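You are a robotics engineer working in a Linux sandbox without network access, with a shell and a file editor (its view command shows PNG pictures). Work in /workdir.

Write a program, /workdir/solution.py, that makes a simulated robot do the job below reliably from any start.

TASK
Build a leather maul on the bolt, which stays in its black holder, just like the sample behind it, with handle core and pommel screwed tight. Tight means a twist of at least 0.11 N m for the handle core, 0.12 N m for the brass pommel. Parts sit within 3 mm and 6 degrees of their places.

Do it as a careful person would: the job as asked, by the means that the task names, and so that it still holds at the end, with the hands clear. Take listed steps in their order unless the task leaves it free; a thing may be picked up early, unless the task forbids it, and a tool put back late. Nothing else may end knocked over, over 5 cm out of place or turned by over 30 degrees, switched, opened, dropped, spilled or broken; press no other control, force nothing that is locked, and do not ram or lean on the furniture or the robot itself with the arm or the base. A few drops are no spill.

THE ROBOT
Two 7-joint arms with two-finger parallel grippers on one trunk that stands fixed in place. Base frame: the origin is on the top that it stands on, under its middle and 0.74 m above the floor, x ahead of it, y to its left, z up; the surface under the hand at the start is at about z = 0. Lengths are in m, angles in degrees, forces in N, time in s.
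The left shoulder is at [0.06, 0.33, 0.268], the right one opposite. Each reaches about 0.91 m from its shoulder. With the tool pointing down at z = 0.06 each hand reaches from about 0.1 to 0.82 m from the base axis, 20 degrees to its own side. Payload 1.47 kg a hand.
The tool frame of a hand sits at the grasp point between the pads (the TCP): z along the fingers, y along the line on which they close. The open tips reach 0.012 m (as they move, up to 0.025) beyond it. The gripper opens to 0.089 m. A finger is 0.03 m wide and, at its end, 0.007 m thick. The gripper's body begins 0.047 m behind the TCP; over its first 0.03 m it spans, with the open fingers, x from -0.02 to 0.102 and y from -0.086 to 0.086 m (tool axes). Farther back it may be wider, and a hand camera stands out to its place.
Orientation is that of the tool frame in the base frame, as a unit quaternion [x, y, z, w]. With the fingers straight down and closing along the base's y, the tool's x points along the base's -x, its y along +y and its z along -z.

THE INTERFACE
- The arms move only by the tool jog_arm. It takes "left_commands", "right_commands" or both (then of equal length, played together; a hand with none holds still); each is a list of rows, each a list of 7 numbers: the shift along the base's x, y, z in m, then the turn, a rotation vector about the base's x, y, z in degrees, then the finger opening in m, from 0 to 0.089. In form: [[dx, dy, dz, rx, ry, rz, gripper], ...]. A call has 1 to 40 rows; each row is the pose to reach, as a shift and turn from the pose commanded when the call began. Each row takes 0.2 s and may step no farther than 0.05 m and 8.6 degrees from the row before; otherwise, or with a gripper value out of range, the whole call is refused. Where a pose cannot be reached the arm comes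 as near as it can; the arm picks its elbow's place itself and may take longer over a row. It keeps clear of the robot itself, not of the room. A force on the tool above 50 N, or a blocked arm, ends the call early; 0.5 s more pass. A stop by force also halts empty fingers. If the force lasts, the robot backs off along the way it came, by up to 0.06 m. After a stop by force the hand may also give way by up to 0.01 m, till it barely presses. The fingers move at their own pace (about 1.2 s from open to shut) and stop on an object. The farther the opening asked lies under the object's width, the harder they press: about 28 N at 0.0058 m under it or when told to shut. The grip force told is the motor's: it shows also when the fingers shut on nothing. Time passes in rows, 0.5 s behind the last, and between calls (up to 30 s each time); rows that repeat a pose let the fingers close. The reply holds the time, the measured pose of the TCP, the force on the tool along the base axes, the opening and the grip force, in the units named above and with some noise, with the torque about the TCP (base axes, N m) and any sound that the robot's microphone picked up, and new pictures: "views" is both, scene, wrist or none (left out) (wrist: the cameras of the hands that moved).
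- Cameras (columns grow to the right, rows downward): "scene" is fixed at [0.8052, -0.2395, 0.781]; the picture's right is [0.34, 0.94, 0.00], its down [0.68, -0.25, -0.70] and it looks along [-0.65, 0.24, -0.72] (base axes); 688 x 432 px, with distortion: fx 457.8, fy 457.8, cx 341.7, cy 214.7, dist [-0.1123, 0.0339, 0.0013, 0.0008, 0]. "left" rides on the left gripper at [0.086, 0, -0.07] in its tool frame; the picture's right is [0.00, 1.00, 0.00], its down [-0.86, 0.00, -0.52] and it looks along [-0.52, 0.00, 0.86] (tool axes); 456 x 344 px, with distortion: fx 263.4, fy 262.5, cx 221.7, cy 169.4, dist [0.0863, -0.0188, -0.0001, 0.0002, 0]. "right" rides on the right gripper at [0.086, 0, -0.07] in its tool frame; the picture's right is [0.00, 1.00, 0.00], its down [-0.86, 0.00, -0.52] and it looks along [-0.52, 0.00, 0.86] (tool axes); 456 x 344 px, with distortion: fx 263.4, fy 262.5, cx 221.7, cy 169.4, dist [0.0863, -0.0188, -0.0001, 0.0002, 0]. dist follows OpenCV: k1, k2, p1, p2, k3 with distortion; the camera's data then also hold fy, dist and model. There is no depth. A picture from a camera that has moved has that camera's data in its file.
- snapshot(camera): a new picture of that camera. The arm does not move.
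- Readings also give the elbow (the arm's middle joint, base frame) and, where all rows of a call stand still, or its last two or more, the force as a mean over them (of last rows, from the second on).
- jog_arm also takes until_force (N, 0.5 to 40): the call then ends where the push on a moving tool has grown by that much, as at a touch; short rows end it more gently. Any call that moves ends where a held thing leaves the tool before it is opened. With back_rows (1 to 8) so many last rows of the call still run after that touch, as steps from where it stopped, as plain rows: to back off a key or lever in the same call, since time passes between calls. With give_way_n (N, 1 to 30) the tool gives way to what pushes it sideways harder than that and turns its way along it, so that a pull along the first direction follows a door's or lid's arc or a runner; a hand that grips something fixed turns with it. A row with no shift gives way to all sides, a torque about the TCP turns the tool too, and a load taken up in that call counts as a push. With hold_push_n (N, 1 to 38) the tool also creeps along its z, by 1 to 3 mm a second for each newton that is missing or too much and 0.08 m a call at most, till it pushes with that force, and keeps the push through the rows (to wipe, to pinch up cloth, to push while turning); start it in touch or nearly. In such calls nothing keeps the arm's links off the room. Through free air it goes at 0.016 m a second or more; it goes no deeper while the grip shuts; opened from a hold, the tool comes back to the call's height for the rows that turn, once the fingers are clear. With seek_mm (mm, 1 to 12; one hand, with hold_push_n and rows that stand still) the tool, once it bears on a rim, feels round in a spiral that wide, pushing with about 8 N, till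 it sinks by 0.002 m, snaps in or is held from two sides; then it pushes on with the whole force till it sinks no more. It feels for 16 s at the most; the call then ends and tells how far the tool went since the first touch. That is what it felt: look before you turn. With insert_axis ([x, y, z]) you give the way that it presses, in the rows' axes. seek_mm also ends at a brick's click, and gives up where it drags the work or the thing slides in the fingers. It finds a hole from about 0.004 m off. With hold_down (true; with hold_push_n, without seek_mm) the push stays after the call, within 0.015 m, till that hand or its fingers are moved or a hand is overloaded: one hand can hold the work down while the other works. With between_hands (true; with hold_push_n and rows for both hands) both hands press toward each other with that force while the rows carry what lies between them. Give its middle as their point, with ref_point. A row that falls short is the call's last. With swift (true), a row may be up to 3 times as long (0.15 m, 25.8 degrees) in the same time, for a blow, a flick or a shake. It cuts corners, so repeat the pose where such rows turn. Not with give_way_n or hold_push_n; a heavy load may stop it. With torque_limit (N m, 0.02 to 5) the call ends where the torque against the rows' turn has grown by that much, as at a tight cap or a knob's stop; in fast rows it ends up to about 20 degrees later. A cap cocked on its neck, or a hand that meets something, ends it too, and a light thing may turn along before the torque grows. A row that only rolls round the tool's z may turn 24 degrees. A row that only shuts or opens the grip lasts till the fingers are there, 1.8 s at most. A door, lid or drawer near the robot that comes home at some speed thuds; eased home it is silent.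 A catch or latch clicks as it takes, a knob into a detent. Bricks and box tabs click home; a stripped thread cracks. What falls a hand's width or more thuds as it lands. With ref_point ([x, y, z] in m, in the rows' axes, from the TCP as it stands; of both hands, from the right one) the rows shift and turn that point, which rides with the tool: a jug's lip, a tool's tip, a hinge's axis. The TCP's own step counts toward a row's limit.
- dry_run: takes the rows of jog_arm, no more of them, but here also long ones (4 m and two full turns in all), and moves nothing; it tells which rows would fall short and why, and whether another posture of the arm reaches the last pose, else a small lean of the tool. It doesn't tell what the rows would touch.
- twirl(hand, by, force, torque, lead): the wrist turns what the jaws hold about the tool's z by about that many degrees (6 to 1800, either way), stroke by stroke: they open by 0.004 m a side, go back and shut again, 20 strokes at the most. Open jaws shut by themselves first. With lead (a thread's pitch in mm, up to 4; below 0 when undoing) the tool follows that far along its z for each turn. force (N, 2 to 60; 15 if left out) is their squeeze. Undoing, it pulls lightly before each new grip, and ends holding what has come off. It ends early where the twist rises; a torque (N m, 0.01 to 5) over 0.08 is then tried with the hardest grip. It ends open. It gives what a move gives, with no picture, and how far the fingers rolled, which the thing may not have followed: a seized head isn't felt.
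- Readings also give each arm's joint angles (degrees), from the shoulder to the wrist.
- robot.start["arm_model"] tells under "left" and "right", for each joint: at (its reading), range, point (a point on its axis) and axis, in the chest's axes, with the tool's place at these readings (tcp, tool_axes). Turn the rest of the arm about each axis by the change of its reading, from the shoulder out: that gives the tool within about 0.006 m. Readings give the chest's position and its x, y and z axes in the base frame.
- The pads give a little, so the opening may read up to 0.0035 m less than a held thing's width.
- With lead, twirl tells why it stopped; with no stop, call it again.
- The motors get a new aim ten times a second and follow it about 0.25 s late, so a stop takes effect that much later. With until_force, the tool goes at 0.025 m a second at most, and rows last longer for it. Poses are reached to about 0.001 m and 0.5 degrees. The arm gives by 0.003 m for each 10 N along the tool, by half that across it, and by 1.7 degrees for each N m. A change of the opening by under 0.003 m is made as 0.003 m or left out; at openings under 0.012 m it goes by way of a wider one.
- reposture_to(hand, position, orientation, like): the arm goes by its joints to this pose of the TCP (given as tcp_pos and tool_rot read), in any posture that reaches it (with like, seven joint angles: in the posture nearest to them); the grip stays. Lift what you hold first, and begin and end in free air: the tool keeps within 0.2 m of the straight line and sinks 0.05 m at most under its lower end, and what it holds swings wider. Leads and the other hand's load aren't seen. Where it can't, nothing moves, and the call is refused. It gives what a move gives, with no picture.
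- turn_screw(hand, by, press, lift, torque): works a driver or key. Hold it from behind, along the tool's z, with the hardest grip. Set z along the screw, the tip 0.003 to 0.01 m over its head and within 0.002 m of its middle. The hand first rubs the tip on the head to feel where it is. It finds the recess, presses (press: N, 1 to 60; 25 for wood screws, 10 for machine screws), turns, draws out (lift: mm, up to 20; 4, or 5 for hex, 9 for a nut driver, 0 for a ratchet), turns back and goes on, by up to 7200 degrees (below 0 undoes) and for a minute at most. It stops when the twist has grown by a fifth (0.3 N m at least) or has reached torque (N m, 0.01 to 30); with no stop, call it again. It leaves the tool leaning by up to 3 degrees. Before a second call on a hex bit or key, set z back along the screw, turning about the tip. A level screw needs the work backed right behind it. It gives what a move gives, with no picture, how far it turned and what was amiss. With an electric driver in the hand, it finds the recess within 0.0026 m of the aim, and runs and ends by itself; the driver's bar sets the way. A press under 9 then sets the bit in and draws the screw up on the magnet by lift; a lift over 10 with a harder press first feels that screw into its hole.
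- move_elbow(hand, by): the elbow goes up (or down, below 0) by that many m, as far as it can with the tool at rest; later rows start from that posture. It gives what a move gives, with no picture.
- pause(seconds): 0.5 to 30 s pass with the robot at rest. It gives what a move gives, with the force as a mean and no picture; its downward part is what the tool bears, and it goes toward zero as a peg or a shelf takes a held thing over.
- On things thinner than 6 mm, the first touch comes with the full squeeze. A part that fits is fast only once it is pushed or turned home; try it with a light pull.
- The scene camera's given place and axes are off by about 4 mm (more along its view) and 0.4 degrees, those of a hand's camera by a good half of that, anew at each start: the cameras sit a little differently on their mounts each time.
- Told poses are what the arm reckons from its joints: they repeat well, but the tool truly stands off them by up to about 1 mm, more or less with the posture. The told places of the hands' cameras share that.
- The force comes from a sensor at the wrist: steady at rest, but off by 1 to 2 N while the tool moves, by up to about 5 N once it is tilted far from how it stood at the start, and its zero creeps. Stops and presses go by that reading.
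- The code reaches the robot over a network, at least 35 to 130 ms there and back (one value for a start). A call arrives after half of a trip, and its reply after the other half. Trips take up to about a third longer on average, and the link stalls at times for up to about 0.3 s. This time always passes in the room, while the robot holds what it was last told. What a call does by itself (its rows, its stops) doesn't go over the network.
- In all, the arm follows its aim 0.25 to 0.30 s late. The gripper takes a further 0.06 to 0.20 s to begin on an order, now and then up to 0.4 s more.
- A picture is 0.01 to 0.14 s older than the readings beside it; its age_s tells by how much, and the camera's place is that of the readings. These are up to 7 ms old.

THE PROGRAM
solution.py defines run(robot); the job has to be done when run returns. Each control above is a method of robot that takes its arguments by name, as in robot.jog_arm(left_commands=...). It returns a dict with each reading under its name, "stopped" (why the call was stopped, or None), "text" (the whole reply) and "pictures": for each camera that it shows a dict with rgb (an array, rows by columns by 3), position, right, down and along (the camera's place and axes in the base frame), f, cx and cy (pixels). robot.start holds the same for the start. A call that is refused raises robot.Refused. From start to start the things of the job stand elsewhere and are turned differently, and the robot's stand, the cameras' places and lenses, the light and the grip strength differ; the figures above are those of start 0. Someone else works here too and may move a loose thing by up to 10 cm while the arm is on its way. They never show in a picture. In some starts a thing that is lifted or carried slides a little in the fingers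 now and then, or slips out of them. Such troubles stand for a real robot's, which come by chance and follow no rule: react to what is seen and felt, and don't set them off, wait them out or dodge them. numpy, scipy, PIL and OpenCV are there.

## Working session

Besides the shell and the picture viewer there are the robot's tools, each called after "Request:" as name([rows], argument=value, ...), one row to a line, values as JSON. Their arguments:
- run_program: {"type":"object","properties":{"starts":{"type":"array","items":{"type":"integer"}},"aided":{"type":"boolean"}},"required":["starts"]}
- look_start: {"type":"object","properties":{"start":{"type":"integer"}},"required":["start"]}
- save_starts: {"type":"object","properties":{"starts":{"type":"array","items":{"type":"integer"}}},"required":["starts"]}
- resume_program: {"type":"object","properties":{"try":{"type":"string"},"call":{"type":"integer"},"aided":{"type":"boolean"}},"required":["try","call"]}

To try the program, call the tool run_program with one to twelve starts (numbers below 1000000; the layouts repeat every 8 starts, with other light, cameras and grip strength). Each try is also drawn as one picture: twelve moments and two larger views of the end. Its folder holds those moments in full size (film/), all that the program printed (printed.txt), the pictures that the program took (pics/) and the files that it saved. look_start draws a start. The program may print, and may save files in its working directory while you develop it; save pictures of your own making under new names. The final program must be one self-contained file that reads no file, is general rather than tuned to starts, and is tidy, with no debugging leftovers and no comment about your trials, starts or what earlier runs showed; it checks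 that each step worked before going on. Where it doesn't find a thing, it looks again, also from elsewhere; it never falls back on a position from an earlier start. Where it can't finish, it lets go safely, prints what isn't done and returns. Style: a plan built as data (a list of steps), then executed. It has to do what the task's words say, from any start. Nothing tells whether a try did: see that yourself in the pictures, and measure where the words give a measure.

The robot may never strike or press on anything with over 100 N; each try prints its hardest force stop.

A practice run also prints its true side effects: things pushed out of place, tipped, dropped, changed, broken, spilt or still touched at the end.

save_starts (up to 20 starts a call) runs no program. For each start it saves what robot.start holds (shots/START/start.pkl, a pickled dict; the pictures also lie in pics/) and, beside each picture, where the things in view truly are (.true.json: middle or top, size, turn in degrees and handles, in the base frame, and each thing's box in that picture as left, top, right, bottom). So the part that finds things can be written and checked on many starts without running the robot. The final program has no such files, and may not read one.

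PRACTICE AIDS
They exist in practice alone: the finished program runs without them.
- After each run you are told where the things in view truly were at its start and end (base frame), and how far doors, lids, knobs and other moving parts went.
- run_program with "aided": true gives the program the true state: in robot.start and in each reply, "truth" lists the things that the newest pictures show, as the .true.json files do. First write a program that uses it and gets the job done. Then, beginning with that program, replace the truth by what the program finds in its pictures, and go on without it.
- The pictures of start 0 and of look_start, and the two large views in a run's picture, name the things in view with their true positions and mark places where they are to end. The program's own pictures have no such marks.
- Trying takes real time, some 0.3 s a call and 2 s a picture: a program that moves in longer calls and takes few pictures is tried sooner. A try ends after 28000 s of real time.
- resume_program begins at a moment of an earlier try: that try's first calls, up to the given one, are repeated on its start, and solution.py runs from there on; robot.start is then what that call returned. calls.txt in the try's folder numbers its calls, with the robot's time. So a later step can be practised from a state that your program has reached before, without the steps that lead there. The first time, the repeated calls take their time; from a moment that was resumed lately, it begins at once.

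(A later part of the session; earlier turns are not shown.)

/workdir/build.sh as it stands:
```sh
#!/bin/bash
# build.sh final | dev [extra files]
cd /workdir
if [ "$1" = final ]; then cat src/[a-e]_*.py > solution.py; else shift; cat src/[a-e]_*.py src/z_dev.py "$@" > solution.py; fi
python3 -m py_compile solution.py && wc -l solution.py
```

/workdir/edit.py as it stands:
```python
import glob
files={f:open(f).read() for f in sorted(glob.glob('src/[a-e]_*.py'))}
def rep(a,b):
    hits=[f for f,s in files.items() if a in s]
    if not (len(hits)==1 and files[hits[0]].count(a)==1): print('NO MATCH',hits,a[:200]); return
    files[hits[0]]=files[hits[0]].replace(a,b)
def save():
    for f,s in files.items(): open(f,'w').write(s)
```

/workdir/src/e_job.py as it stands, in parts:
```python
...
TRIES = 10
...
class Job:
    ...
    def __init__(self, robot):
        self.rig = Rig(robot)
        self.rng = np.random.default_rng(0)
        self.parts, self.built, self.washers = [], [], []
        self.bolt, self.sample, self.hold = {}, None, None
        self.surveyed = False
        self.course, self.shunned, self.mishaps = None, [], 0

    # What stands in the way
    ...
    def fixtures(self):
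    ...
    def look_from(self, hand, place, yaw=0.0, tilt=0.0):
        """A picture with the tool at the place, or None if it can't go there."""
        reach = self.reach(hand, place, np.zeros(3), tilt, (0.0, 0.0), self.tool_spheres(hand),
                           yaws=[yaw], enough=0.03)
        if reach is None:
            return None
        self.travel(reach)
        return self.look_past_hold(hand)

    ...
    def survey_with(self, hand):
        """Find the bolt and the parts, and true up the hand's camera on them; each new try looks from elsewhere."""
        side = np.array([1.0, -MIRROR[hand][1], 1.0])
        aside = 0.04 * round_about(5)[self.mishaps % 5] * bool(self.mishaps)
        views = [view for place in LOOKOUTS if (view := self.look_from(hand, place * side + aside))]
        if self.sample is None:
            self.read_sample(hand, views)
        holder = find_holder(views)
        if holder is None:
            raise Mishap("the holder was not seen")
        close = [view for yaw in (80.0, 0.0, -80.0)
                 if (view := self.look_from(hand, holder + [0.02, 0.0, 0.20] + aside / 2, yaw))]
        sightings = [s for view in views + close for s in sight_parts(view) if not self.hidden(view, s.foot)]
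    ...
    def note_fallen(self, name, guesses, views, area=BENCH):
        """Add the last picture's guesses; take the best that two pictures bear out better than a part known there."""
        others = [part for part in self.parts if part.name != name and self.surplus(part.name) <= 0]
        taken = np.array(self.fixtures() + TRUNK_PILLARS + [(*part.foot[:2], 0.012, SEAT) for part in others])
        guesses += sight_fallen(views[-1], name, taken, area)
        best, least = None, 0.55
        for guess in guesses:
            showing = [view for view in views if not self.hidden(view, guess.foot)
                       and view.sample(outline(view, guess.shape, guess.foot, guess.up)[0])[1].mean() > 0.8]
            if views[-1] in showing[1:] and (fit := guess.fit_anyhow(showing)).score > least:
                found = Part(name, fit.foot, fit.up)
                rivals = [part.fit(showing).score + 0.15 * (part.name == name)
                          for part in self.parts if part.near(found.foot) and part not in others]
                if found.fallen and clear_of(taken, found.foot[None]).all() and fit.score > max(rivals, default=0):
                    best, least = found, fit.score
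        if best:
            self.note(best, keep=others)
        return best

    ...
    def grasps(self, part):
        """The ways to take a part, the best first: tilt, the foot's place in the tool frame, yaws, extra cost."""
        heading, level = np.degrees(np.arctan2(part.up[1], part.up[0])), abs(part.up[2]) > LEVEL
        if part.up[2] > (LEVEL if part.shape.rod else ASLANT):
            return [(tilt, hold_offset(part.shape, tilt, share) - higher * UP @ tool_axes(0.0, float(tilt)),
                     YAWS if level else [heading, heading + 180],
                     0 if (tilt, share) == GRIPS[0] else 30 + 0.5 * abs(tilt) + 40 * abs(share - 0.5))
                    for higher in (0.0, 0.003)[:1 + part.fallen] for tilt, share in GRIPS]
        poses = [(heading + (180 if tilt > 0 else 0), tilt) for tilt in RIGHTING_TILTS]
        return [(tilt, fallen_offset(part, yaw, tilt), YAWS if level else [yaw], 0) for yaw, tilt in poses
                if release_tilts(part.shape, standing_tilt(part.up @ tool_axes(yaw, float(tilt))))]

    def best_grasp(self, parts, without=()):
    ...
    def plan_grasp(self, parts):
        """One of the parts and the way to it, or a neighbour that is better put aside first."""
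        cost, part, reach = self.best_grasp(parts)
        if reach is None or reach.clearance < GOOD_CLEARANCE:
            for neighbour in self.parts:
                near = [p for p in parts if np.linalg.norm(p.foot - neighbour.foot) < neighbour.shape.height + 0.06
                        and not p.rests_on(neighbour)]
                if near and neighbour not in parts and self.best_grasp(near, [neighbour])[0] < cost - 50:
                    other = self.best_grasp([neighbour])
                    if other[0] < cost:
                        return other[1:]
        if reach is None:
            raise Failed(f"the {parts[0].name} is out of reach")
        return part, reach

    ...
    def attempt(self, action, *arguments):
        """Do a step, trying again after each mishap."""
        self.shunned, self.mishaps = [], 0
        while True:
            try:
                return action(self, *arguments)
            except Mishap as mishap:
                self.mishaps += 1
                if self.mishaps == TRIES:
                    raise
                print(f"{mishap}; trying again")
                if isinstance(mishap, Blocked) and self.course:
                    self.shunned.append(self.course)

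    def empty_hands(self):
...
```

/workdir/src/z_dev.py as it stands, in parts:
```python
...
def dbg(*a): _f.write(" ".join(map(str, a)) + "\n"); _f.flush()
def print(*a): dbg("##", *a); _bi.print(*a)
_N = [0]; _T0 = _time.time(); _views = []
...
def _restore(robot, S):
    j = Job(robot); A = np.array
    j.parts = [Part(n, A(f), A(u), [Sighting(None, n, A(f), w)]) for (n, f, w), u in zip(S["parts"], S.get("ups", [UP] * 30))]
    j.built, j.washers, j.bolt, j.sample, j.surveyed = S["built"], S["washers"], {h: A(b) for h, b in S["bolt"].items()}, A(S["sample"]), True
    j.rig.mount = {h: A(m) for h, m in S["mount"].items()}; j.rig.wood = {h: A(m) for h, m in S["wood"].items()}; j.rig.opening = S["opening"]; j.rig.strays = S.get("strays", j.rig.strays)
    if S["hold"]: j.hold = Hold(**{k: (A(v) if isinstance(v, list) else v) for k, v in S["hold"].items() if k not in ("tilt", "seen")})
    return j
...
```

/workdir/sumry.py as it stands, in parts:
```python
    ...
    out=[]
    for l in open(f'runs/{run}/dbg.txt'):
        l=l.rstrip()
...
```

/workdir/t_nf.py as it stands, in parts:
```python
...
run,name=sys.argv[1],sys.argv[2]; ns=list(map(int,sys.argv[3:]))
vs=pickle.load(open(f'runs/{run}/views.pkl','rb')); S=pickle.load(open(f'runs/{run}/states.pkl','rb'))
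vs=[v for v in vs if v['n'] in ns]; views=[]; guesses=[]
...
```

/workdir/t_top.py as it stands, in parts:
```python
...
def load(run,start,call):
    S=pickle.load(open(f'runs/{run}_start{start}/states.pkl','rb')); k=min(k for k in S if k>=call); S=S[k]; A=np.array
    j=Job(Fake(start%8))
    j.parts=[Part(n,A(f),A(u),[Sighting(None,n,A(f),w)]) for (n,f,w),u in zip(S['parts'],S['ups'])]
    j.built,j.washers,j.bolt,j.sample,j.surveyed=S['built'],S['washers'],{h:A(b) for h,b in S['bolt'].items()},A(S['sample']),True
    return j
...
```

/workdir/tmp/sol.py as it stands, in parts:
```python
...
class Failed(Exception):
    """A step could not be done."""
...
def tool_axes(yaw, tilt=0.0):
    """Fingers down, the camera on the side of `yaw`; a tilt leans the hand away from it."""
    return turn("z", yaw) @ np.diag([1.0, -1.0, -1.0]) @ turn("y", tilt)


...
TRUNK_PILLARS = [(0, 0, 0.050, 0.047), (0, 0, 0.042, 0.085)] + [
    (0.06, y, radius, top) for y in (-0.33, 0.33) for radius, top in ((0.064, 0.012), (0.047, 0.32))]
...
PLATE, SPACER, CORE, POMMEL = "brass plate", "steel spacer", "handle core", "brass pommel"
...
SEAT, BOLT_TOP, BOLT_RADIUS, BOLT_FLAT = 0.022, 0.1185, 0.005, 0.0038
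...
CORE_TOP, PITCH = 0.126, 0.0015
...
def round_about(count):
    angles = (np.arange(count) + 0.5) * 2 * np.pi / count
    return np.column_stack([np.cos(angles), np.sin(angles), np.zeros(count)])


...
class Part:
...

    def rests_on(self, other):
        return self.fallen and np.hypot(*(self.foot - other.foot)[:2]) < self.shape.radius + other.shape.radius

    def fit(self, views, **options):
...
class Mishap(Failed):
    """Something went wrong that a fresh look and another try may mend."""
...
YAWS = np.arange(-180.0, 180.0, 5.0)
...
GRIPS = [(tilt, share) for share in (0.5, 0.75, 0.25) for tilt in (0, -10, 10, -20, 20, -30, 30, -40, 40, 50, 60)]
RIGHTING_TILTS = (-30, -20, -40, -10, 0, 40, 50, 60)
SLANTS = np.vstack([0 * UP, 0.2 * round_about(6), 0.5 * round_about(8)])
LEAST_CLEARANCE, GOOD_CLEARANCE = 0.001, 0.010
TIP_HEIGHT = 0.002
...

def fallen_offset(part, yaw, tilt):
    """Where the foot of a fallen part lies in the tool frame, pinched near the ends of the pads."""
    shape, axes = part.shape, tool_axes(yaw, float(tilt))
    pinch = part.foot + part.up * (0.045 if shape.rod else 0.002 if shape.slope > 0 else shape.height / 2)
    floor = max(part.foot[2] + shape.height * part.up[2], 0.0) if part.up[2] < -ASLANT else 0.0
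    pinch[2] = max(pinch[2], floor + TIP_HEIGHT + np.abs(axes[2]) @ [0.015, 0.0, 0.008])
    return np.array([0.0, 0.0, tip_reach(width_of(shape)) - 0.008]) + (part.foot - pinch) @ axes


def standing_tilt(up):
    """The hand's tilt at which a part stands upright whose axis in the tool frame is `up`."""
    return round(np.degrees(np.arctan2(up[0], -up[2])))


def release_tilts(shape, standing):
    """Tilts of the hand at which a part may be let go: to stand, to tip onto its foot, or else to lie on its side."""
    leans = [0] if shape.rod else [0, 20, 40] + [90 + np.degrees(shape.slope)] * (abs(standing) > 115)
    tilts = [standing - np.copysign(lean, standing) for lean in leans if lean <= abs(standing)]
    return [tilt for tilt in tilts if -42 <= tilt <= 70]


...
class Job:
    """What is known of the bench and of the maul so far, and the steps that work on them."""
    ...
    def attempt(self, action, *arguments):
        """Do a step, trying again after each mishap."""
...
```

```bash
cd /workdir && cat > tmp/e1.py <<'EOF'
from edit import *
rep('''def fallen_offset(part, yaw, tilt):
    """Where the foot of a fallen part lies in the tool frame, pinched near the ends of the pads."""
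    shape, axes = part.shape, tool_axes(yaw, float(tilt))
    pinch = part.foot + part.up * (0.045 if shape.rod else 0.002 if shape.slope > 0 else shape.height / 2)
''','''def fallen_offset(part, yaw, tilt, along):
    """Where the foot of a fallen part lies in the tool frame, pinched that far along it near the ends of the pads."""
    shape, axes = part.shape, tool_axes(yaw, float(tilt))
    pinch = part.foot + part.up * along
''')
rep('''RIGHTING_TILTS = (-30, -20, -40, -10, 0, 40, 50, 60)
''','''RIGHTING_TILTS = (-30, -20, -40, -10, 0, 40, 50, 60)
ROD_PINCHES = {0.045: 0, 0.027: 10, 0.065: 40, 0.095: 200}   # costs; held far from its middle, the core may swing
''')
rep('''        return [(tilt, fallen_offset(part, yaw, tilt), YAWS if level else [yaw], 0) for yaw, tilt in poses
                if release_tilts(part.shape, standing_tilt(part.up @ tool_axes(yaw, float(tilt))))]
''','''        pinches = ROD_PINCHES if part.shape.rod else {0.002 if part.shape.slope > 0 else part.shape.height / 2: 0}
        return [(tilt, fallen_offset(part, yaw, tilt, along), YAWS if level else [yaw], extra)
                for along, extra in pinches.items() for yaw, tilt in poses
                if release_tilts(part.shape, standing_tilt(part.up @ tool_axes(yaw, float(tilt))))]
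''')
rep('''    def rests_on(self, other):
        return self.fallen and np.hypot(*(self.foot - other.foot)[:2]) < self.shape.radius + other.shape.radius
''','''    def distance(self, other):
        """How near its axis comes to the other's, seen from above."""
        mine, theirs = (part.foot + np.outer(np.linspace(0, CORE_TOP if part.shape.rod else 0, 9), part.up)
                        for part in (self, other))
        return np.linalg.norm((mine[:, None] - theirs)[..., :2], axis=2).min()

    def rests_on(self, other):
        return self.fallen and not other.shape.rod and self.distance(other) < self.shape.radius + other.shape.radius
''')
rep('''                near = [p for p in parts if np.linalg.norm(p.foot - neighbour.foot) < neighbour.shape.height + 0.06
                        and not p.rests_on(neighbour)]
''','''                near = [p for p in parts if p.distance(neighbour) < 0.072 and not p.rests_on(neighbour)]
''')
rep('''        if reach is None:
            raise Failed(f"the {parts[0].name} is out of reach")
        return part, reach
''','''        if reach is None and parts[0].fallen:
            self.parts.remove(parts[0])
            self.doubted.append(parts[0])
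            raise Mishap(f"what looks like the {parts[0].name} lies out of reach")
        if reach is None:
            raise Failed(f"the {parts[0].name} is out of reach")
        return part, reach
''')
rep('''        taken = np.array(self.fixtures() + TRUNK_PILLARS + [(*part.foot[:2], 0.012, SEAT) for part in others])
''','''        taken = np.array(self.fixtures() + TRUNK_PILLARS + [(*p.foot[:2], 0.012, SEAT) for p in others + self.doubted])
''')
rep('''        self.course, self.shunned, self.mishaps = None, [], 0
''','''        self.course, self.shunned, self.doubted, self.mishaps = None, [], [], []
''')
rep('''        aside = 0.04 * round_about(5)[self.mishaps % 5] * bool(self.mishaps)
''','''        aside = 0.04 * round_about(5)[len(self.mishaps) % 5] * bool(self.mishaps)
''')
rep('''        """Do a step, trying again after each mishap."""
        self.shunned, self.mishaps = [], 0
        while True:
            try:
                return action(self, *arguments)
            except Mishap as mishap:
                self.mishaps += 1
                if self.mishaps == TRIES:
                    raise
                print(f"{mishap}; trying again")
                if isinstance(mishap, Blocked) and self.course:
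                    self.shunned.append(self.course)
''','''        """Do a step, trying again after each mishap: by another way if that was barred or the mishap recurs."""
        self.shunned, self.doubted, self.mishaps = [], [], []
        while True:
            try:
                return action(self, *arguments)
            except Mishap as mishap:
                if self.course and (isinstance(mishap, Blocked) or self.mishaps[-1:] == [str(mishap)]):
                    self.shunned.append(self.course)
                self.mishaps.append(str(mishap))
                if len(self.mishaps) == TRIES:
                    raise
                print(f"{mishap}; trying again")
''')
save()
EOF
PYTHONPATH=. python3 tmp/e1.py; grep -n "mishaps" src/*.py; cat exp.sh; grep -n "hold.seen = None\|raise Mishap" src/e_job.py
```

```text
src/e_job.py:34:        self.course, self.shunned, self.doubted, self.mishaps = None, [], [], []
src/e_job.py:143:        aside = 0.04 * round_about(5)[len(self.mishaps) % 5] * bool(self.mishaps)
src/e_job.py:480:        lost = self.mishaps and not self.hold and self.missing(name)
src/e_job.py:586:        self.shunned, self.doubted, self.mishaps = [], [], []
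src/e_job.py:591:                if self.course and (isinstance(mishap, Blocked) or self.mishaps[-1:] == [str(mishap)]):
src/e_job.py:593:                self.mishaps.append(str(mishap))
src/e_job.py:594:                if len(self.mishaps) == TRIES:
#!/bin/bash
# exp.sh RUN CALL file : dev build that resumes with the job's state of that call
cd /workdir
python3 - "$1" "$2" > tmp/state.py <<'P'
import pickle,sys
S=pickle.load(open(f'runs/{sys.argv[1]}/states.pkl','rb')); k=int(sys.argv[2])
if k not in S: print(sorted(S),file=sys.stderr); k=min(c for c in S if c>=k)
print('_S=',repr(S[k]).replace('np.float64','').replace('np.int64','')); print('_N[0]=',sys.argv[2])
P
./build.sh dev tmp/state.py $3
149:            raise Mishap("the holder was not seen")
164:            raise Mishap("the bolt was not seen")
179:        raise Mishap("the sample was not seen")
295:            raise Mishap(f"what looks like the {parts[0].name} lies out of reach")
305:            raise Mishap(f"the {name}, or something near it, is not where it was")
317:            raise Mishap(f"the {part.name} does not lie as was thought")
322:                raise Mishap(f"the {part.name} lies upside down")
341:            raise Mishap(f"the fingers did not close on the {part.name}")
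354:            raise Mishap(f"the {hold.name} has slipped out of the fingers")
382:            raise Mishap(f"the place for the {hold.name} is not free")
427:            hold.seen = None
428:            raise Mishap(f"the {name} has slid in the fingers")
451:        self.hold.seen = None
452:        raise Mishap(f"the {self.hold.name} did not go over the rod")
465:                    self.hold.seen = None
466:                    raise Mishap(f"the {name} did not go down to its place")
494:                raise Mishap(f"the {name} is not on the stack")
514:                raise Mishap(f"the thread of the {name} did not take")
542:            raise Mishap(f"the {name} took a twist of only {twist:.2f} N m")
560:        hold.seen = None
```

```bash
cd /workdir && cat > mexp.py <<'EOF'
# mexp.py body.py RUN:CALL ... : dev build that resumes from any of several moments
import pickle,sys,re,subprocess
A={}
for a in sys.argv[2:]:
    run,k=a.split(':'); k=int(k)
    S=pickle.load(open(f'runs/{run}/states.pkl','rb'))
    t=[float(m.group(2)) for l in open(f'runs/{run}/dbg.txt') if (m:=re.match(r'(\d+) (\d+\.\d) ',l)) and int(m.group(1))<=k][-1]
    A[t]=(k,S[min(c for c in S if c>=k)]); print(run,k,t,min(c for c in S if c>=k))
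open('tmp/state.py','w').write('_A='+repr(A).replace('np.float64','').replace('np.int64','')+'''
def _resume(robot):
    _N[0],S=_A[min(_A,key=lambda t:abs(t-robot.start["time_s"]))]
    return _restore(robot,S)
''')
subprocess.run(['./build.sh','dev','tmp/state.py',sys.argv[1]])
EOF
cat > tmp/x_core.py <<'EOF'
def _experiment(robot):
    job=_resume(robot)
    job.attempt(Job.fetch,CORE); print("fetched", job.hold.foot*1000)
    job.attempt(Job.empty_hands)
EOF
python3 mexp.py tmp/x_core.py 042_start7:246 042_start8:300 042_start3:241; grep -n "^24[4-7]\b" runs/042_start7/calls.txt | cut -c1-150;  grep -n "^24[4-7] " runs/042_start7/dbg.txt | cut -c1-100; grep -n "^\(299\|300\|301\)\b" runs/042_start8/calls.txt | cut -c1-150;  grep -n "^\(299\|300\|301\) " runs/042_start8/dbg.txt | cut -c1-100; grep -n "^24[0-2]\b" runs/042_start3/calls.txt | cut -c1-150;  grep -n "^24[0-2] " runs/042_start3/dbg.txt | cut -c1-100; head -5 runs/042_start3/calls.txt
```

```text
1954 solution.py
042_start7 246 496.1 246
042_start8 300 621.6 300
042_start3 241 729.6 241
244:244 493.7 s jog_arm
245:245 494.9 s jog_arm
246:246 496.1 s reposture_to
247:247 498.2 s reposture_to
292:244 493.7 jog_a l [ 350.7 -115.9  108. ] [-17  37  67 128  -2  24 -70] F [ 0.1 -0.2  0.5] T [ 60
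293:245 494.9 jog_a l [ 355.5 -103.1  128.6] [-23  35  72 129  -1  27 -71] F [0.1 0.  0.4] T [ 40  1
294:246 496.1 repos l [ 356.1 -102.7  243.6] [-38  32  92 122  -1  42 -64] F [ 0.  -0.1  0.3] T [ 40
297:247 498.2 repos l [ 334.1 -101.9  238.8] [-26  24  86 114  -9  57   3] F [-0.3 -0.2  0.1] T [ 60
299:299 620.3 s jog_arm
300:300 621.6 s reposture_to
301:301 623.2 s reposture_to
371:299 620.3 jog_a l [152.1  21.8 127.8] [144  25 -72 124  14  84 156] F [0.3 0.5 0. ] T [-20  40  
372:300 621.6 repos l [152.5  21.9 243. ] [160  29 -95 114  13 102 150] F [-0.3  0.3  0.3] T [-30 -4
375:301 623.2 repos l [159.9  60.3 175.1] [122   5 -58 124   8  93 121] F [-0.2  0.1  0.1] T [ 20 -4
240:240 766.7 s reposture_to
241:241 766.7 s snapshot
242:242 777.6 s reposture_to
309:240 728.4 jog_a l [169.6 207.9 128.7] [  4 -31  48 155  13  82 158] F [-1.2 -1.2 -0.1] T [ 160 -
310:241 729.6 repos l [190.3 196.1 243.8] [  1 -37  42 139   8 102 152] F [-1.  -1.4 -0.3] T [ 190 -
313:242 731.4 repos l [202.8 150.9 253.4] [ 32 -39  20 143   4  88 107] F [-0.8 -0.5 -0.3] T [  80 -
1 1.9 s reposture_to
2 3.6 s reposture_to
3 5.4 s reposture_to
4 6.8 s reposture_to
5 9.3 s reposture_to
```

```bash
cd /workdir && grep -n " 729.6 s" runs/042_start3/calls.txt
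```

```text
231:231 729.6 s reposture_to
```

Request:
resume_program(try="042_start7", call=246)

```text
start 7: the program ran to its end; ended at 589 s after 45 calls; force stops 0; side effects: none; picture: runs/043_start7/film.png
truly, at the start (base frame, m): wide brass plate middle [0.198, -0.22, 0.004], turned 88.0 degrees; largest rawhide disc middle [0.4, -0.22, 0.007], turned 98.0 degrees; large rawhide disc middle [0.128, 0.004, 0.007], turned 93.0 degrees; middling rawhide disc middle [0.12, -0.253, 0.007], turned 95.0 degrees; small rawhide disc middle [0.43, -0.009, 0.007], turned 54.0 degrees; smallest rawhide disc middle [0.26, -0.128, 0.007], turned 63.0 degrees; steel spacer middle [0.298, -0.283, 0.004], turned 103.0 degrees; leather washer middle [0.162, 0.207, 0.005], turned 67.0 degrees; leather washer middle [0.379, 0.113, 0.005], turned 124.0 degrees; leather washer middle [0.27, 0.243, 0.005], turned 64.0 degrees; leather washer middle [0.383, 0.317, 0.005], turned 107.0 degrees; leather washer middle [0.199, 0.071, 0.005], turned 65.0 degrees; leather washer middle [0.206, 0.272, 0.005], turned 63.0 degrees; leather washer middle [0.415, 0.256, 0.005], turned 70.0 degrees; leather washer middle [0.302, 0.356, 0.005], turned 95.0 degrees; leather washer middle [0.47, 0.137, 0.005], turned 59.0 degrees
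truly, at the end (base frame, m): wide brass plate middle [0.275, 0.0, 0.026], turned 110.0 degrees; largest rawhide disc middle [0.4, -0.22, 0.007], turned 98.0 degrees; large rawhide disc middle [0.128, 0.004, 0.007], turned 93.0 degrees; middling rawhide disc middle [0.12, -0.253, 0.007], turned 95.0 degrees; small rawhide disc middle [0.43, -0.009, 0.007], turned 54.0 degrees; smallest rawhide disc middle [0.26, -0.128, 0.007], turned 63.0 degrees; steel spacer middle [0.29, -0.22, 0.004], turned 148.0 degrees; leather washer middle [0.162, 0.207, 0.005], turned 67.0 degrees; leather washer middle [0.379, 0.113, 0.005], turned 124.0 degrees; leather washer middle [0.27, 0.243, 0.005], turned 64.0 degrees; leather washer middle [0.383, 0.317, 0.005], turned 107.0 degrees; leather washer middle [0.199, 0.071, 0.005], turned 65.0 degrees; leather washer middle [0.206, 0.272, 0.005], turned 63.0 degrees; leather washer middle [0.415, 0.256, 0.005], turned 70.0 degrees; leather washer middle [0.302, 0.356, 0.005], turned 95.0 degrees; leather washer middle [0.359, -0.114, 0.005], turned 23.0 degrees
the handle core, or something near it, is not where it was; trying again
fetched [-0.7 -0.  95.6]
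```

```bash
cd /workdir && cut -c1-200 runs/043_start7/dbg.txt; ls runs/043_start7/film
```

```text
===== search handle core after call 246 real 481
247 498.3 repos l [ 334.2 -102.1  238.5] [-26  24  86 114  -9  57   3] F [0.1 0.  0.4] T [20  0  0] g 26.4/0 {dq: 1} 
248 500.4 repos l [330.7 -90.4 260.6] [-14  17  79 106 -18  72  71] F [0.3 0.1 0.3] T [ 0 40  0] g 26.4/0 {dq: 2} 
249 snap left
250 516.5 repos l [481.  -90.  259.9] [  8  33  52  79 -25  80  60] F [ 0.1 -0.5 -0.1] T [ 70  20 -10] g 26.4/0 {dq: 0} 
251 snap left
  found [('handle core', [277.0, -93.0, 19.0], [0.71, 0.69, -0.1])]
  grasp handle core [276.7 -93. ] left tilt -40 clear 8 [-24  46  59 128   0  37  74]
252 533.6 repos l [436.9 -36.4 183.4] [-16  34  64 102 -10  67  69] F [-0.2 -0.1  0.4] T [ 40 -30   0] g 26.4/0 {dq: 2} 
253 534.9 repos l [376.    3.4 166.2] [-43  38  80 123   3  56  80] F [0.1 0.  0.1] T [ 20  10 -10] g 26.4/0 {dq: 2} 
254 snap left
255 536.4 repos l [376.4   4.4  70.3] [-32  43  65 126   0  45  74] F [ 0.1 -0.2  0.2] T [ 50   0 -20] g 26.4/0 {dq: 0} 
256 snap left
257 540.1 jog_a l [366.1  -7.8  55.2] [-28  44  63 127   0  42  75] F [0.  0.  0.5] T [ 50 -30   0] g 26.4/0 {until_force: 6, n: 2, d: [-10.2, -11.6, -16.0, 0.0, -0.0, 0.0, 26.0]} 
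258 542.9 jog_a l [351.9 -21.6  30.5] [-24  47  60 128  -1  37  76] F [0.  0.1 0.6] T [ 40 -30  10] g 26.4/0 {until_force: 6, n: 11, d: [-14.4, -14.0, -24.0, 0.0, 0.0, 0.0, 26.0]} 
259 544.3 jog_a l [351.7 -21.9  30.8] [-24  47  60 128  -1  37  76] F [0.1 0.  0.1] T [ 40  40 -50] g 14.0/16 {n: 2, d: [0.0, 0.0, 0.0, 0.0, 0.0, 0.0, 6.0]} 
260 snap left
261 546.0 jog_a l [376.5   3.9  70.9] [-32  43  65 126   0  45  75] F [ 0.   0.2 -0.9] T [ 70 -70   0] g 14.0/16 {n: 5, d: [24.6, 25.7, 40.0, 0.0, 0.0, 0.0, 6.0]} 
262 547.2 repos l [376.7   4.  166.5] [-43  38  80 123   3  56  80] F [ 0.  -0.1 -1.1] T [ 90 -60 -10] g 14.0/16 {dq: 3} 
  spot [ 160. -100.    0.] tilt 56.0 standing 56 clear 20
263 550.1 repos l [299.9 -48.1 199.7] [-36  46  85 121   3  62  -8] F [ 0.2  0.  -0.7] T [ 50 -90 -10] g 14.0/16 {dq: 1} 
264 552.5 repos l [225.2 -76.2 239.3] [-29  56  91 119   0  68 -94] F [ 0.4  0.1 -0.9] T [ 30 -40 -10] g 14.0/16 {dq: 0} 
265 snap left
266 554.0 repos l [225.4 -76.7 135.6] [ -22   56   76  122    0   59 -105] F [ 0.3 -0.1 -1. ] T [ 50 -50 -30] g 14.0/16 {dq: 0} 
267 556.5 jog_a l [181.8 -91.6 119.1] [ -19   57   76  128    0   51 -103] F [ 0.4  0.  -0.8] T [ 50 -50 -30] g 14.0/15 {until_force: 5, n: 3, d: [-43.4, -15.8, -16.2, -0.0, -0.0, 0.0, 6.0]} 
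268 559.3 jog_a l [181.5 -92.6 103.3] [ -17   58   73  127   -1   50 -104] F [ 0.  0. -1.] T [ 40 -70   0] g 14.0/16 {until_force: 3, n: 11, d: [0.0, 0.0, -16.0, 0.0, 0.0, 0.0, 6.0]} 
269 560.7 jog_a l [181.5 -92.6 103.3] [ -17   58   73  127   -1   50 -104] F [0.3 0.1 0.6] T [ 30 -40  10] g 26.4/0 {n: 2, d: [0.0, 0.0, 0.0, 0.0, 0.0, 0.0, 26.0]} 
270 562.3 jog_a l [225.7 -75.8 135.7] [ -22   56   76  123   -1   59 -105] F [0.2 0.  0.3] T [ 20 -10   0] g 26.4/0 {n: 5, d: [43.4, 15.8, 32.2, 0.0, -0.0, 0.0, 26.0]} 
271 563.6 repos l [225.1 -76.1 239.3] [-29  56  91 119   0  68 -94] F [0.3 0.1 0.1] T [ 20  10 -10] g 26.4/0 {dq: 0} 
  grasp handle core [ 160. -100.] left tilt 0 clear 20 [ 12  15  65 133 -20  43 -93]
272 566.1 repos l [ 159.5 -101.   181.6] [-17  18  99 127 -22  58 -92] F [-0.6  0.1  0.1] T [-10 -30   0] g 26.4/0 {dq: 2} 
273 snap left
## the handle core, or something near it, is not where it was; trying again
  grasp handle core [ 132.9 -110. ] left tilt 0 clear 20 [ 18  15  63 132 -20  43 -89]
274 568.5 repos l [ 133.3 -110.2  180.9] [-11  17  96 126 -20  58 -89] F [0.1 0.1 0.4] T [-10  50   0] g 26.4/0 {dq: 0} 
275 snap left
276 570.1 repos l [ 133.4 -109.9  126.9] [  6  15  77 130 -20  48 -90] F [0.1 0.  0.2] T [ 0 20  0] g 26.4/0 {dq: 0} 
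277 snap left
278 571.0 jog_a l [ 133.3 -109.9  119.7] [  7  16  75 130 -21  48 -89] F [-0.3  0.3 -0.2] T [-30 -30   0] g 26.4/0 {until_force: 6, n: 1, d: [0.6, 0.1, -6.0, -0.0, -0.0, 0.0, 26.0]} 
279 573.4 jog_a l [ 133.3 -109.8   95.8] [ 13  20  69 131 -26  45 -85] F [-0.1  0.4  0.3] T [-60   0   0] g 26.4/0 {until_force: 6, n: 9, d: [0.0, 0.0, -24.0, -0.0, 0.0, -0.0, 26.0]} 
280 575.0 jog_a l [ 133.4 -109.8   95.8] [ 13  20  69 131 -26  45 -85] F [0.1 0.  0.3] T [-30  10   0] g 14.0/16 {n: 2, d: [0.0, 0.0, 0.0, 0.0, 0.0, 0.0, 6.0]} 
281 snap left
282 576.2 jog_a l [ 133.7 -110.2  126.7] [  6  15  76 130 -20  48 -90] F [ 0.2  0.6 -1.3] T [-70  30   0] g 14.0/16 {n: 3, d: [-0.6, -0.1, 30.0, -0.0, 0.0, -0.0, 6.0]} 
283 577.4 repos l [ 133.1 -109.9  181.4] [-11  18  96 126 -21  58 -88] F [ 0.3  0.  -0.9] T [10 50  0] g 14.0/16 {dq: 1} 
## fetched [-0.7 -0.  95.6]
  spot [ 150. -110.    0.] tilt 0.0 standing 0 clear 20
284 579.0 repos l [ 149.4 -110.4  231.2] [-19  20 104 120 -20  66 -85] F [ 0.1  0.  -0.9] T [  0  40 -10] g 14.0/16 {dq: 1} 
285 snap left
286 580.5 repos l [ 149.3 -109.8  136.1] [  2  16  79 129 -20  50 -86] F [ 0.1  0.2 -1.1] T [-20  10   0] g 14.0/15 {dq: 0} 
287 582.1 jog_a l [ 149.8 -109.9  110.6] [  8  19  72 130 -25  47 -83] F [ 0.3  0.4 -1.1] T [-40  60   0] g 14.0/16 {until_force: 5, n: 2, d: [0.0, 0.0, -25.0, -0.0, -0.0, 0.0, 6.0]} 
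288 585.2 jog_a l [ 150.  -110.2   95.7] [ 11  21  69 130 -28  45 -81] F [0.1 0.1 0.1] T [-10 -20   0] g 14.0/16 {until_force: 3, n: 11, d: [0.0, 0.0, -16.0, 0.0, 0.0, 0.0, 6.0]} stopped in row 11 (le
     > left joints allow a turn about the tool's z of: [110.0, -270.0] | stopped in row 11 (left hand): the force on the tool changed by as much as was asked; the commanded pose now lies on the row's 
289 586.4 jog_a l [ 150.  -110.2   95.7] [ 11  21  69 130 -28  45 -81] F [0.  0.3 0.3] T [-40  10   0] g 26.4/0 {n: 2, d: [0.0, 0.0, 0.0, 0.0, 0.0, 0.0, 26.0]} 
290 587.8 jog_a l [ 149.5 -110.8  135.8] [  2  16  79 129 -20  50 -86] F [0.  0.4 0.1] T [-40  10   0] g 26.4/0 {n: 4, d: [-0.0, -0.0, 40.0, 0.0, -0.0, 0.0, 26.0]} 
291 589.3 repos l [ 149.5 -110.   231.1] [-19  20 104 120 -21  66 -85] F [ 0.   0.4 -0.2] T [-50  30 -10] g 26.4/0 {dq: 2} 
end real 612
00_0s.png
01_24s.png
02_56s.png
03_84s.png
04_111s.png
05_140s.png
06_197s.png
07_259s.png
08_327s.png
09_384s.png
10_476s.png
11_589s.png
```

View /workdir/runs/043_start7/film.png

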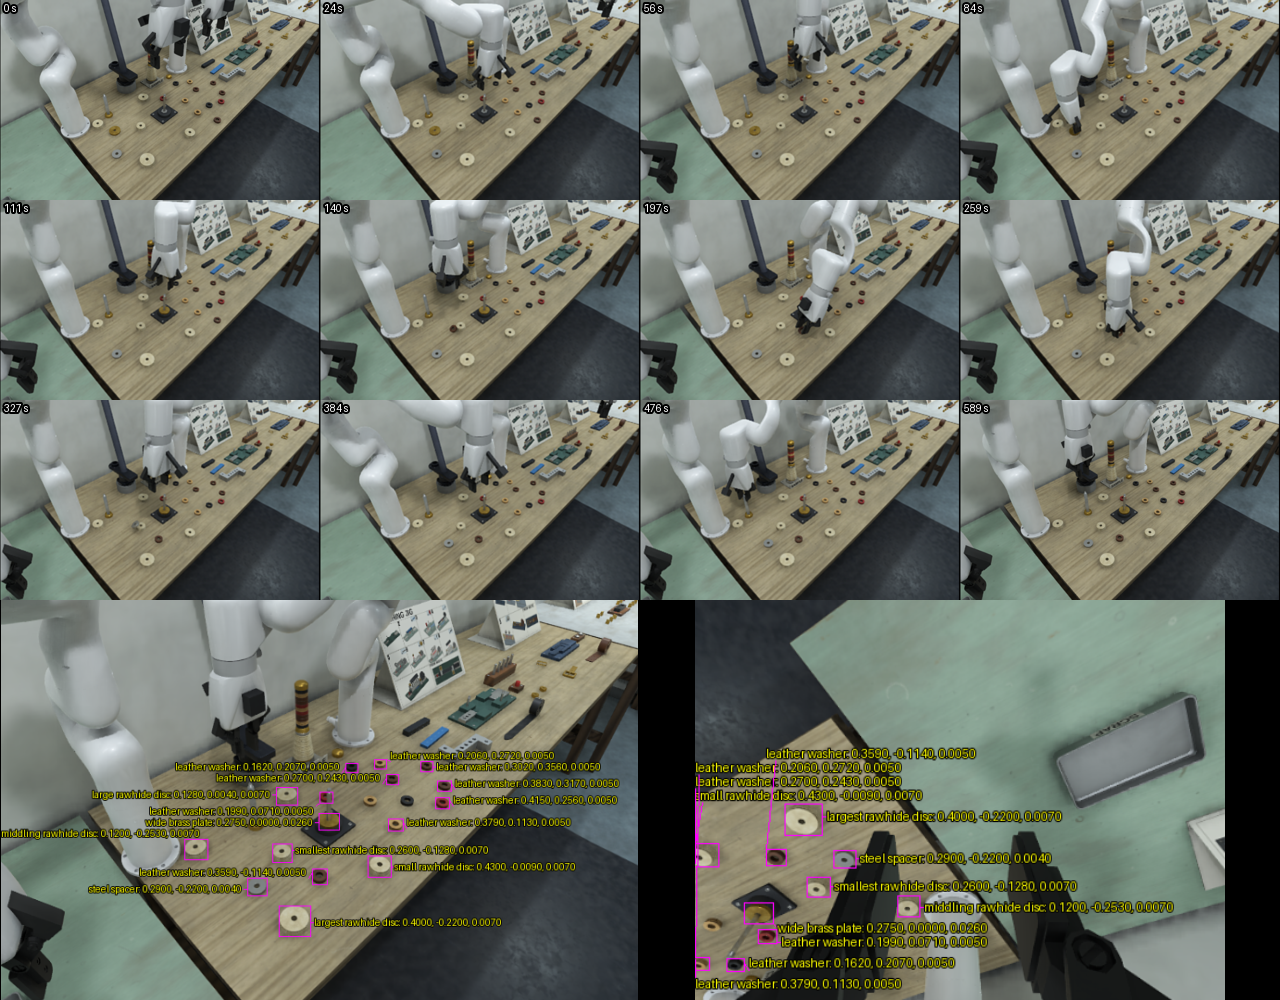

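Request:
resume_program(try="042_start8", call=300)

```text
start 8: the program ran to its end; ended at 722 s after 53 calls; force stops 0; side effects: none; picture: runs/044_start8/film.png
truly, at the start (base frame, m): wide brass plate middle [0.24, -0.314, 0.004], turned 92.0 degrees; largest rawhide disc middle [0.234, -0.114, 0.007], turned 112.0 degrees; large rawhide disc middle [0.138, -0.096, 0.007], turned 60.0 degrees; middling rawhide disc middle [0.106, -0.215, 0.007], turned 57.0 degrees; small rawhide disc middle [0.336, -0.086, 0.007], turned 126.0 degrees; smallest rawhide disc middle [0.208, -0.199, 0.007], turned 72.0 degrees; steel spacer middle [0.351, -0.321, 0.004], turned 129.0 degrees; leather washer middle [0.101, 0.114, 0.005], turned 100.0 degrees; leather washer middle [0.356, 0.021, 0.005], turned 120.0 degrees; leather washer middle [0.119, 0.179, 0.005], turned 95.0 degrees; leather washer middle [0.333, 0.329, 0.005], turned 92.0 degrees; leather washer middle [0.242, 0.103, 0.005], turned 126.0 degrees; leather washer middle [0.15, 0.245, 0.005], turned 68.0 degrees; leather washer middle [0.373, 0.211, 0.005], turned 88.0 degrees; leather washer middle [0.33, 0.275, 0.005], turned 105.0 degrees; leather washer middle [0.253, 0.242, 0.005], turned 110.0 degrees
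truly, at the end (base frame, m): wide brass plate middle [0.225, 0.001, 0.026], turned 100.0 degrees; largest rawhide disc middle [0.225, 0.0, 0.037], turned 117.0 degrees; large rawhide disc middle [0.139, -0.097, 0.007], turned 60.0 degrees; middling rawhide disc middle [0.106, -0.215, 0.007], turned 57.0 degrees; small rawhide disc middle [0.336, -0.086, 0.007], turned 126.0 degrees; smallest rawhide disc middle [0.208, -0.199, 0.007], turned 72.0 degrees; steel spacer middle [0.31, -0.19, 0.004], turned 47.0 degrees; leather washer middle [0.101, 0.114, 0.005], turned 100.0 degrees; leather washer middle [0.401, 0.05, 0.005], turned 19.0 degrees; leather washer middle [0.119, 0.179, 0.005], turned 95.0 degrees; leather washer middle [0.333, 0.329, 0.005], turned 92.0 degrees; leather washer middle [0.242, 0.103, 0.005], turned 126.0 degrees; leather washer middle [0.15, 0.245, 0.005], turned 68.0 degrees; leather washer middle [0.373, 0.211, 0.005], turned 88.0 degrees; leather washer middle [0.33, 0.275, 0.005], turned 105.0 degrees; leather washer middle [0.253, 0.242, 0.005], turned 110.0 degrees
the handle core, or something near it, is not where it was; trying again
fetched [-0.3  0.  96.4]
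```

Request:
resume_program(try="042_start3", call=231)

```text
start 3: the program ran to its end; ended at 806 s after 57 calls; force stops 0; side effects: none; picture: runs/045_start3/film.png
truly, at the start (base frame, m): wide brass plate middle [0.215, -0.314, 0.004], turned 96.0 degrees; largest rawhide disc middle [0.32, -0.258, 0.007], turned 118.0 degrees; middling rawhide disc middle [0.125, -0.232, 0.007], turned 115.0 degrees; small rawhide disc middle [0.353, -0.141, 0.007], turned 96.0 degrees; smallest rawhide disc middle [0.216, -0.129, 0.007], turned 116.0 degrees; steel spacer middle [0.417, -0.186, 0.004], turned 92.0 degrees; leather washer middle [0.37, 0.166, 0.005], turned 51.0 degrees; leather washer middle [0.372, 0.016, 0.005], turned 105.0 degrees; leather washer middle [0.162, 0.202, 0.005], turned 102.0 degrees; leather washer middle [0.179, 0.307, 0.005], turned 61.0 degrees; leather washer middle [0.221, 0.095, 0.005], turned 127.0 degrees; leather washer middle [0.077, 0.192, 0.005], turned 106.0 degrees; leather washer middle [0.294, 0.285, 0.005], turned 126.0 degrees; leather washer middle [0.362, 0.3, 0.005], turned 125.0 degrees; leather washer middle [0.417, 0.075, 0.005], turned 59.0 degrees; leather washer middle [0.109, 0.131, 0.005], turned 80.0 degrees
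truly, at the end (base frame, m): wide brass plate middle [0.215, -0.314, 0.004], turned 96.0 degrees; largest rawhide disc middle [0.32, -0.258, 0.007], turned 118.0 degrees; large rawhide disc middle [0.097, -0.007, 0.007], turned 90.0 degrees; middling rawhide disc middle [0.339, 0.095, 0.017], turned -171.0 degrees; small rawhide disc middle [0.353, -0.141, 0.007], turned 96.0 degrees; smallest rawhide disc middle [0.216, -0.129, 0.007], turned 116.0 degrees; steel spacer middle [0.417, -0.186, 0.004], turned 92.0 degrees; leather washer middle [0.288, 0.178, 0.005], turned 29.0 degrees; leather washer middle [0.372, 0.016, 0.005], turned 105.0 degrees; leather washer middle [0.162, 0.201, 0.005], turned 99.0 degrees; leather washer middle [0.179, 0.307, 0.005], turned 61.0 degrees; leather washer middle [0.221, 0.095, 0.005], turned 127.0 degrees; leather washer middle [0.077, 0.192, 0.005], turned 106.0 degrees; leather washer middle [0.294, 0.285, 0.005], turned 126.0 degrees; leather washer middle [0.362, 0.3, 0.005], turned 125.0 degrees; leather washer middle [0.417, 0.075, 0.005], turned 59.0 degrees
 last):
  File "solution.py", line 1939, in run
    if "_experiment" in globals(): _experiment(robot)
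                                   ~~~~~~~~~~~^^^^^^^
  File "solution.py", line 1953, in _experiment
    job.attempt(Job.fetch,CORE); print("fetched", job.hold.foot*1000)
    ~~~~~~~~~~~^^^^^^^^^^^^^^^^
  File "solution.py", line 1809, in attempt
    return action(self, *arguments)
  File "solution.py", line 1619, in fetch
    self.choose(CORE)
    ~~~~~~~~~~~^^^^^^
  File "solution.py", line 1469, in choose
    raise Failed(f"no {name} was found")
<run_path>.Failed: no handle core was found
```

```bash
cd /workdir && cut -c1-200 runs/045_start3/dbg.txt | head -80; grep -E "##|grasp|found|spot" runs/044_start8/dbg.txt
```

```text
===== search handle core after call 246 real 353
247 468.1 repos l [202.8 151.  252.9] [ 32 -39  20 143   4  88 107] F [-0.6 -0.4 -0.4] T [  80 -100  -30] g 26.5/0 {dq: 0} 
248 469.8 repos l [190.1  90.3 259.9] [ 59 -41   2 146   1  75  60] F [ 0.3  0.2 -0.1] T [-30  30  10] g 26.5/0 {dq: 2} 
249 snap left
250 482.8 repos l [279.8 164.6 259.7] [ 34 -41   2 146   1  75  36] F [0.2 0.  0.1] T [-10  10   0] g 26.5/0 {dq: 1} 
251 484.9 repos l [330.  269.2 259.7] [ 12 -40   1 146   0  74  13] F [ 0.2  0.2 -0.1] T [-30  10  10] g 26.5/0 {dq: 0} 
252 snap left
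253 496.2 repos l [329.7  89.  260. ] [ 43 -22  -1 133   0  69  42] F [-0.2 -0.1  0.3] T [ 10 -40  10] g 26.5/0 {dq: 1} 
254 snap left
255 510.8 repos l [190.7 -90.  259.9] [ 70  -7   3 119   0  68  73] F [0.1 0.3 0.3] T [-50   0  10] g 26.5/0 {dq: 3} 
256 snap left
257 526.0 repos l [388.2  49.5 260.4] [ 38  -8   2 121   0  68  40] F [0.  0.1 0.3] T [-20 -10  10] g 26.5/0 {dq: 0} 
258 527.5 repos l [479.2 270.3 260.2] [  8 -10   0 122   0  68   8] F [-0.5  0.  -0.2] T [-10 -90   0] g 26.5/0 {dq: 0} 
259 snap left
260 539.9 repos l [479.9  91.7 260.5] [ 17   1  12 110   0  68  30] F [ 0.1 -0.1 -0.1] T [10  0  0] g 26.5/0 {dq: 12} 
261 snap left
262 555.7 repos l [330.  -90.2 260.4] [ 54   4   4 106   0  69  58] F [0.1 0.3 0.1] T [-60  20   0] g 26.5/0 {dq: 3} 
263 snap left
264 572.0 repos l [478.7 -89.9 260.1] [45 24  0 80  0 76 45] F [0.  0.1 0.2] T [-30 -20   0] g 26.5/0 {dq: 0} 
265 snap left
266 586.2 repos l [ 337.1 -201.3  236.9] [ 46  30  24  76 -13  79  69] F [-0.6  0.1 -0.3] T [-20 -90   0] g 26.5/0 {dq: 0} 
267 587.5 repos l [ 189.6 -270.2  260.2] [ 45  37  51  72 -28  83  93] F [ 0.2  0.1 -0.3] T [-40  30  10] g 26.5/0 {dq: 0} 
268 snap left
269 598.4 repos l [ 268.6 -267.7  236.8] [ 56  40  24  62 -13  85  79] F [ 0.2 -0.2  0.2] T [10 10 10] g 26.5/0 {dq: 1} 
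270 599.6 repos l [ 329.8 -270.1  259.5] [66 42  0 51  0 87 66] F [ 0.2  0.1 -0.3] T [-30  10   0] g 26.5/0 {dq: 0} 
271 snap left
272 613.3 repos l [ 473.  -128.   342.1] [ 72  32 -28  61  -2  88  50] F [-0.7  0.4 -0.6] T [ -60 -140  -20] g 26.5/0 {dq: 2} 
273 614.9 repos l [558.8  90.3 440.5] [ 79  20 -60  71  -1  88  34] F [-0.8  0.3 -1.2] T [ -10 -190  -40] g 26.5/0 {dq: 2} 
274 617.2 repos l [556.5 344.4 469. ] [ 87  11 -93  80   0  89  16] F [-1.   0.2 -1. ] T [ -10 -180  -40] g 26.5/0 {dq: 0} 
275 618.6 repos l [467.4 565.1 391.3] [  80    0 -110   90    0   90    0] F [-0.1  0.5  0. ] T [-100  -40   10] g 26.5/0 {dq: 14} 
276 621.0 repos r [ 489.2 -274.7  351.2] [ 113   20 -117  104   17   87   -5] F [ 0.3  1.1 -0.4] T [-170   60   20] g 43.7/0 {dq: 5} 
277 623.2 repos r [360.8 -62.8 307.2] [ 146   36 -122  118   30   84   -7] F [ 0.2  1.  -0.3] T [-140   30   20] g 43.7/0 {dq: 2} 
278 624.6 repos r [ 480.4 -270.2  260.3] [ 119   22 -119  121   21   71   -9] F [ 0.4  1.4 -0.5] T [-220   60   20] g 43.7/0 {dq: 4} 
279 snap right
280 636.5 repos r [ 404.7 -257.7  148. ] [ 85   1 -81 130  14  72  -2] F [ 0.2  0.9 -0.6] T [-110   60   70] g 43.7/0 {dq: 1} 
281 638.2 repos r [ 359.3 -235.4  196.5] [ 46 -19 -38 138   8  73   4] F [ 0.2  1.  -0.4] T [-120   50   70] g 43.7/0 {dq: 2} 
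282 639.9 repos r [ 330.5 -270.5  259.8] [ 12 -40   0 146   0  74  12] F [ 0.3  1.5 -0.5] T [-220   50   20] g 43.7/0 {dq: 0} 
283 snap right
284 653.1 repos r [ 412.7 -193.8  279.4] [ 20 -19   1 128   0  71  21] F [ 0.4  1.  -0.5] T [-150   60   20] g 43.7/0 {dq: 0} 
285 654.3 repos r [480.  -90.1 259.8] [ 24   2   6 110   0  69  30] F [ 0.4  1.2 -0.4] T [-190   60   10] g 43.7/0 {dq: 6} 
286 snap right
287 670.0 repos r [330.  -90.1 259.9] [ 43 -22  -1 134   0  68  42] F [ 0.5  1.3 -0.2] T [-200   80   20] g 43.7/0 {dq: 1} 
288 snap right
289 687.6 repos r [190.1 -90.5 259.7] [ 59 -42   2 147   1  75  60] F [ 0.8  1.4 -0.5] T [-210  120   20] g 43.7/0 {dq: 2} 
290 snap right
291 706.3 repos r [321.   18.2 307.1] [ 50  -9   2 113   1  75  52] F [ 0.4  1.4 -0.3] T [-210   60   20] g 43.7/0 {dq: 1} 
292 708.0 repos r [480.4  90.1 259.7] [45 24  0 80  0 76 45] F [ 0.4  1.4 -0.1] T [-220   60   30] g 43.7/0 {dq: 0} 
293 snap right
294 727.1 repos r [329.   90.3 260.2] [ 52   5   5 106   0  69  58] F [ 0.3  1.4 -0.5] T [-210   60   10] g 43.7/0 {dq: 5} 
295 snap right
296 753.9 repos r [190.1  90.  259.7] [ 70  -7   2 119   0  68  72] F [ 0.5  1.3 -0.7] T [-190   80   10] g 43.7/0 {dq: 2} 
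297 snap right
298 778.8 repos r [260.9 198.7 282.9] [67 18  2 85  0 77 69] F [ 0.6  1.2 -0.8] T [-190  100   20] g 43.7/0 {dq: 0} 
299 780.2 repos r [329.8 269.2 260.4] [65 42  1 52 -1 87 66] F [ 0.3  1.5 -0.6] T [-230   40   10] g 43.7/0 {dq: 1} 
300 snap right
301 803.6 repos r [267.6 267.5 238.6] [ 56  39  24  62 -13  84  79] F [ 0.7  1.1 -1.1] T [-160  120   30] g 43.7/0 {dq: 1} 
302 805.7 repos r [189.6 270.1 259.8] [ 46  38  51  72 -28  83  93] F [ 0.7  1.2 -1.2] T [-190  110   20] g 43.7/0 {dq: 0} 
303 snap right
  found []
Traceback (most recent call last):
  File "solution.py", line 1939, in run
    if "_experiment" in globals(): _experiment(robot)
                                   ~~~~~~~~~~~^^^^^^^
  File "solution.py", line 1953, in _experiment
    job.attempt(Job.fetch,CORE); print("fetched", job.hold.foot*1000)
    ~~~~~~~~~~~^^^^^^^^^^^^^^^^
  File "solution.py", line 1809, in attempt
    return action(self, *arguments)
  File "solution.py", line 1619, in fetch
    self.choose(CORE)
    ~~~~~~~~~~~^^^^^^
  File "solution.py", line 1469, in choose
    raise Failed(f"no {name} was found")
<run_path>.Failed: no handle core was found

end real 917
  found [('handle core', [169.0, 46.0, 19.0], [-0.03, -0.99, -0.1])]
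  grasp handle core [168.8  45.8] left tilt -40 clear 3 [ 93  37 -16 103   0  80 -15]
  spot [ 400. -220.    0.] tilt 56.0 standing 56 clear 20
  grasp handle core [ 400. -220.] right tilt 0 clear 20 [ 141   15 -122  150   20   40   -2]
## the handle core, or something near it, is not where it was; trying again
  grasp handle core [ 414.1 -235. ] right tilt 0 clear 20 [ 132   14 -116  148   20   40   -5]
## fetched [-0.3  0.  96.4]
  spot [ 400. -220.    0.] tilt 0.0 standing 0 clear 20
```

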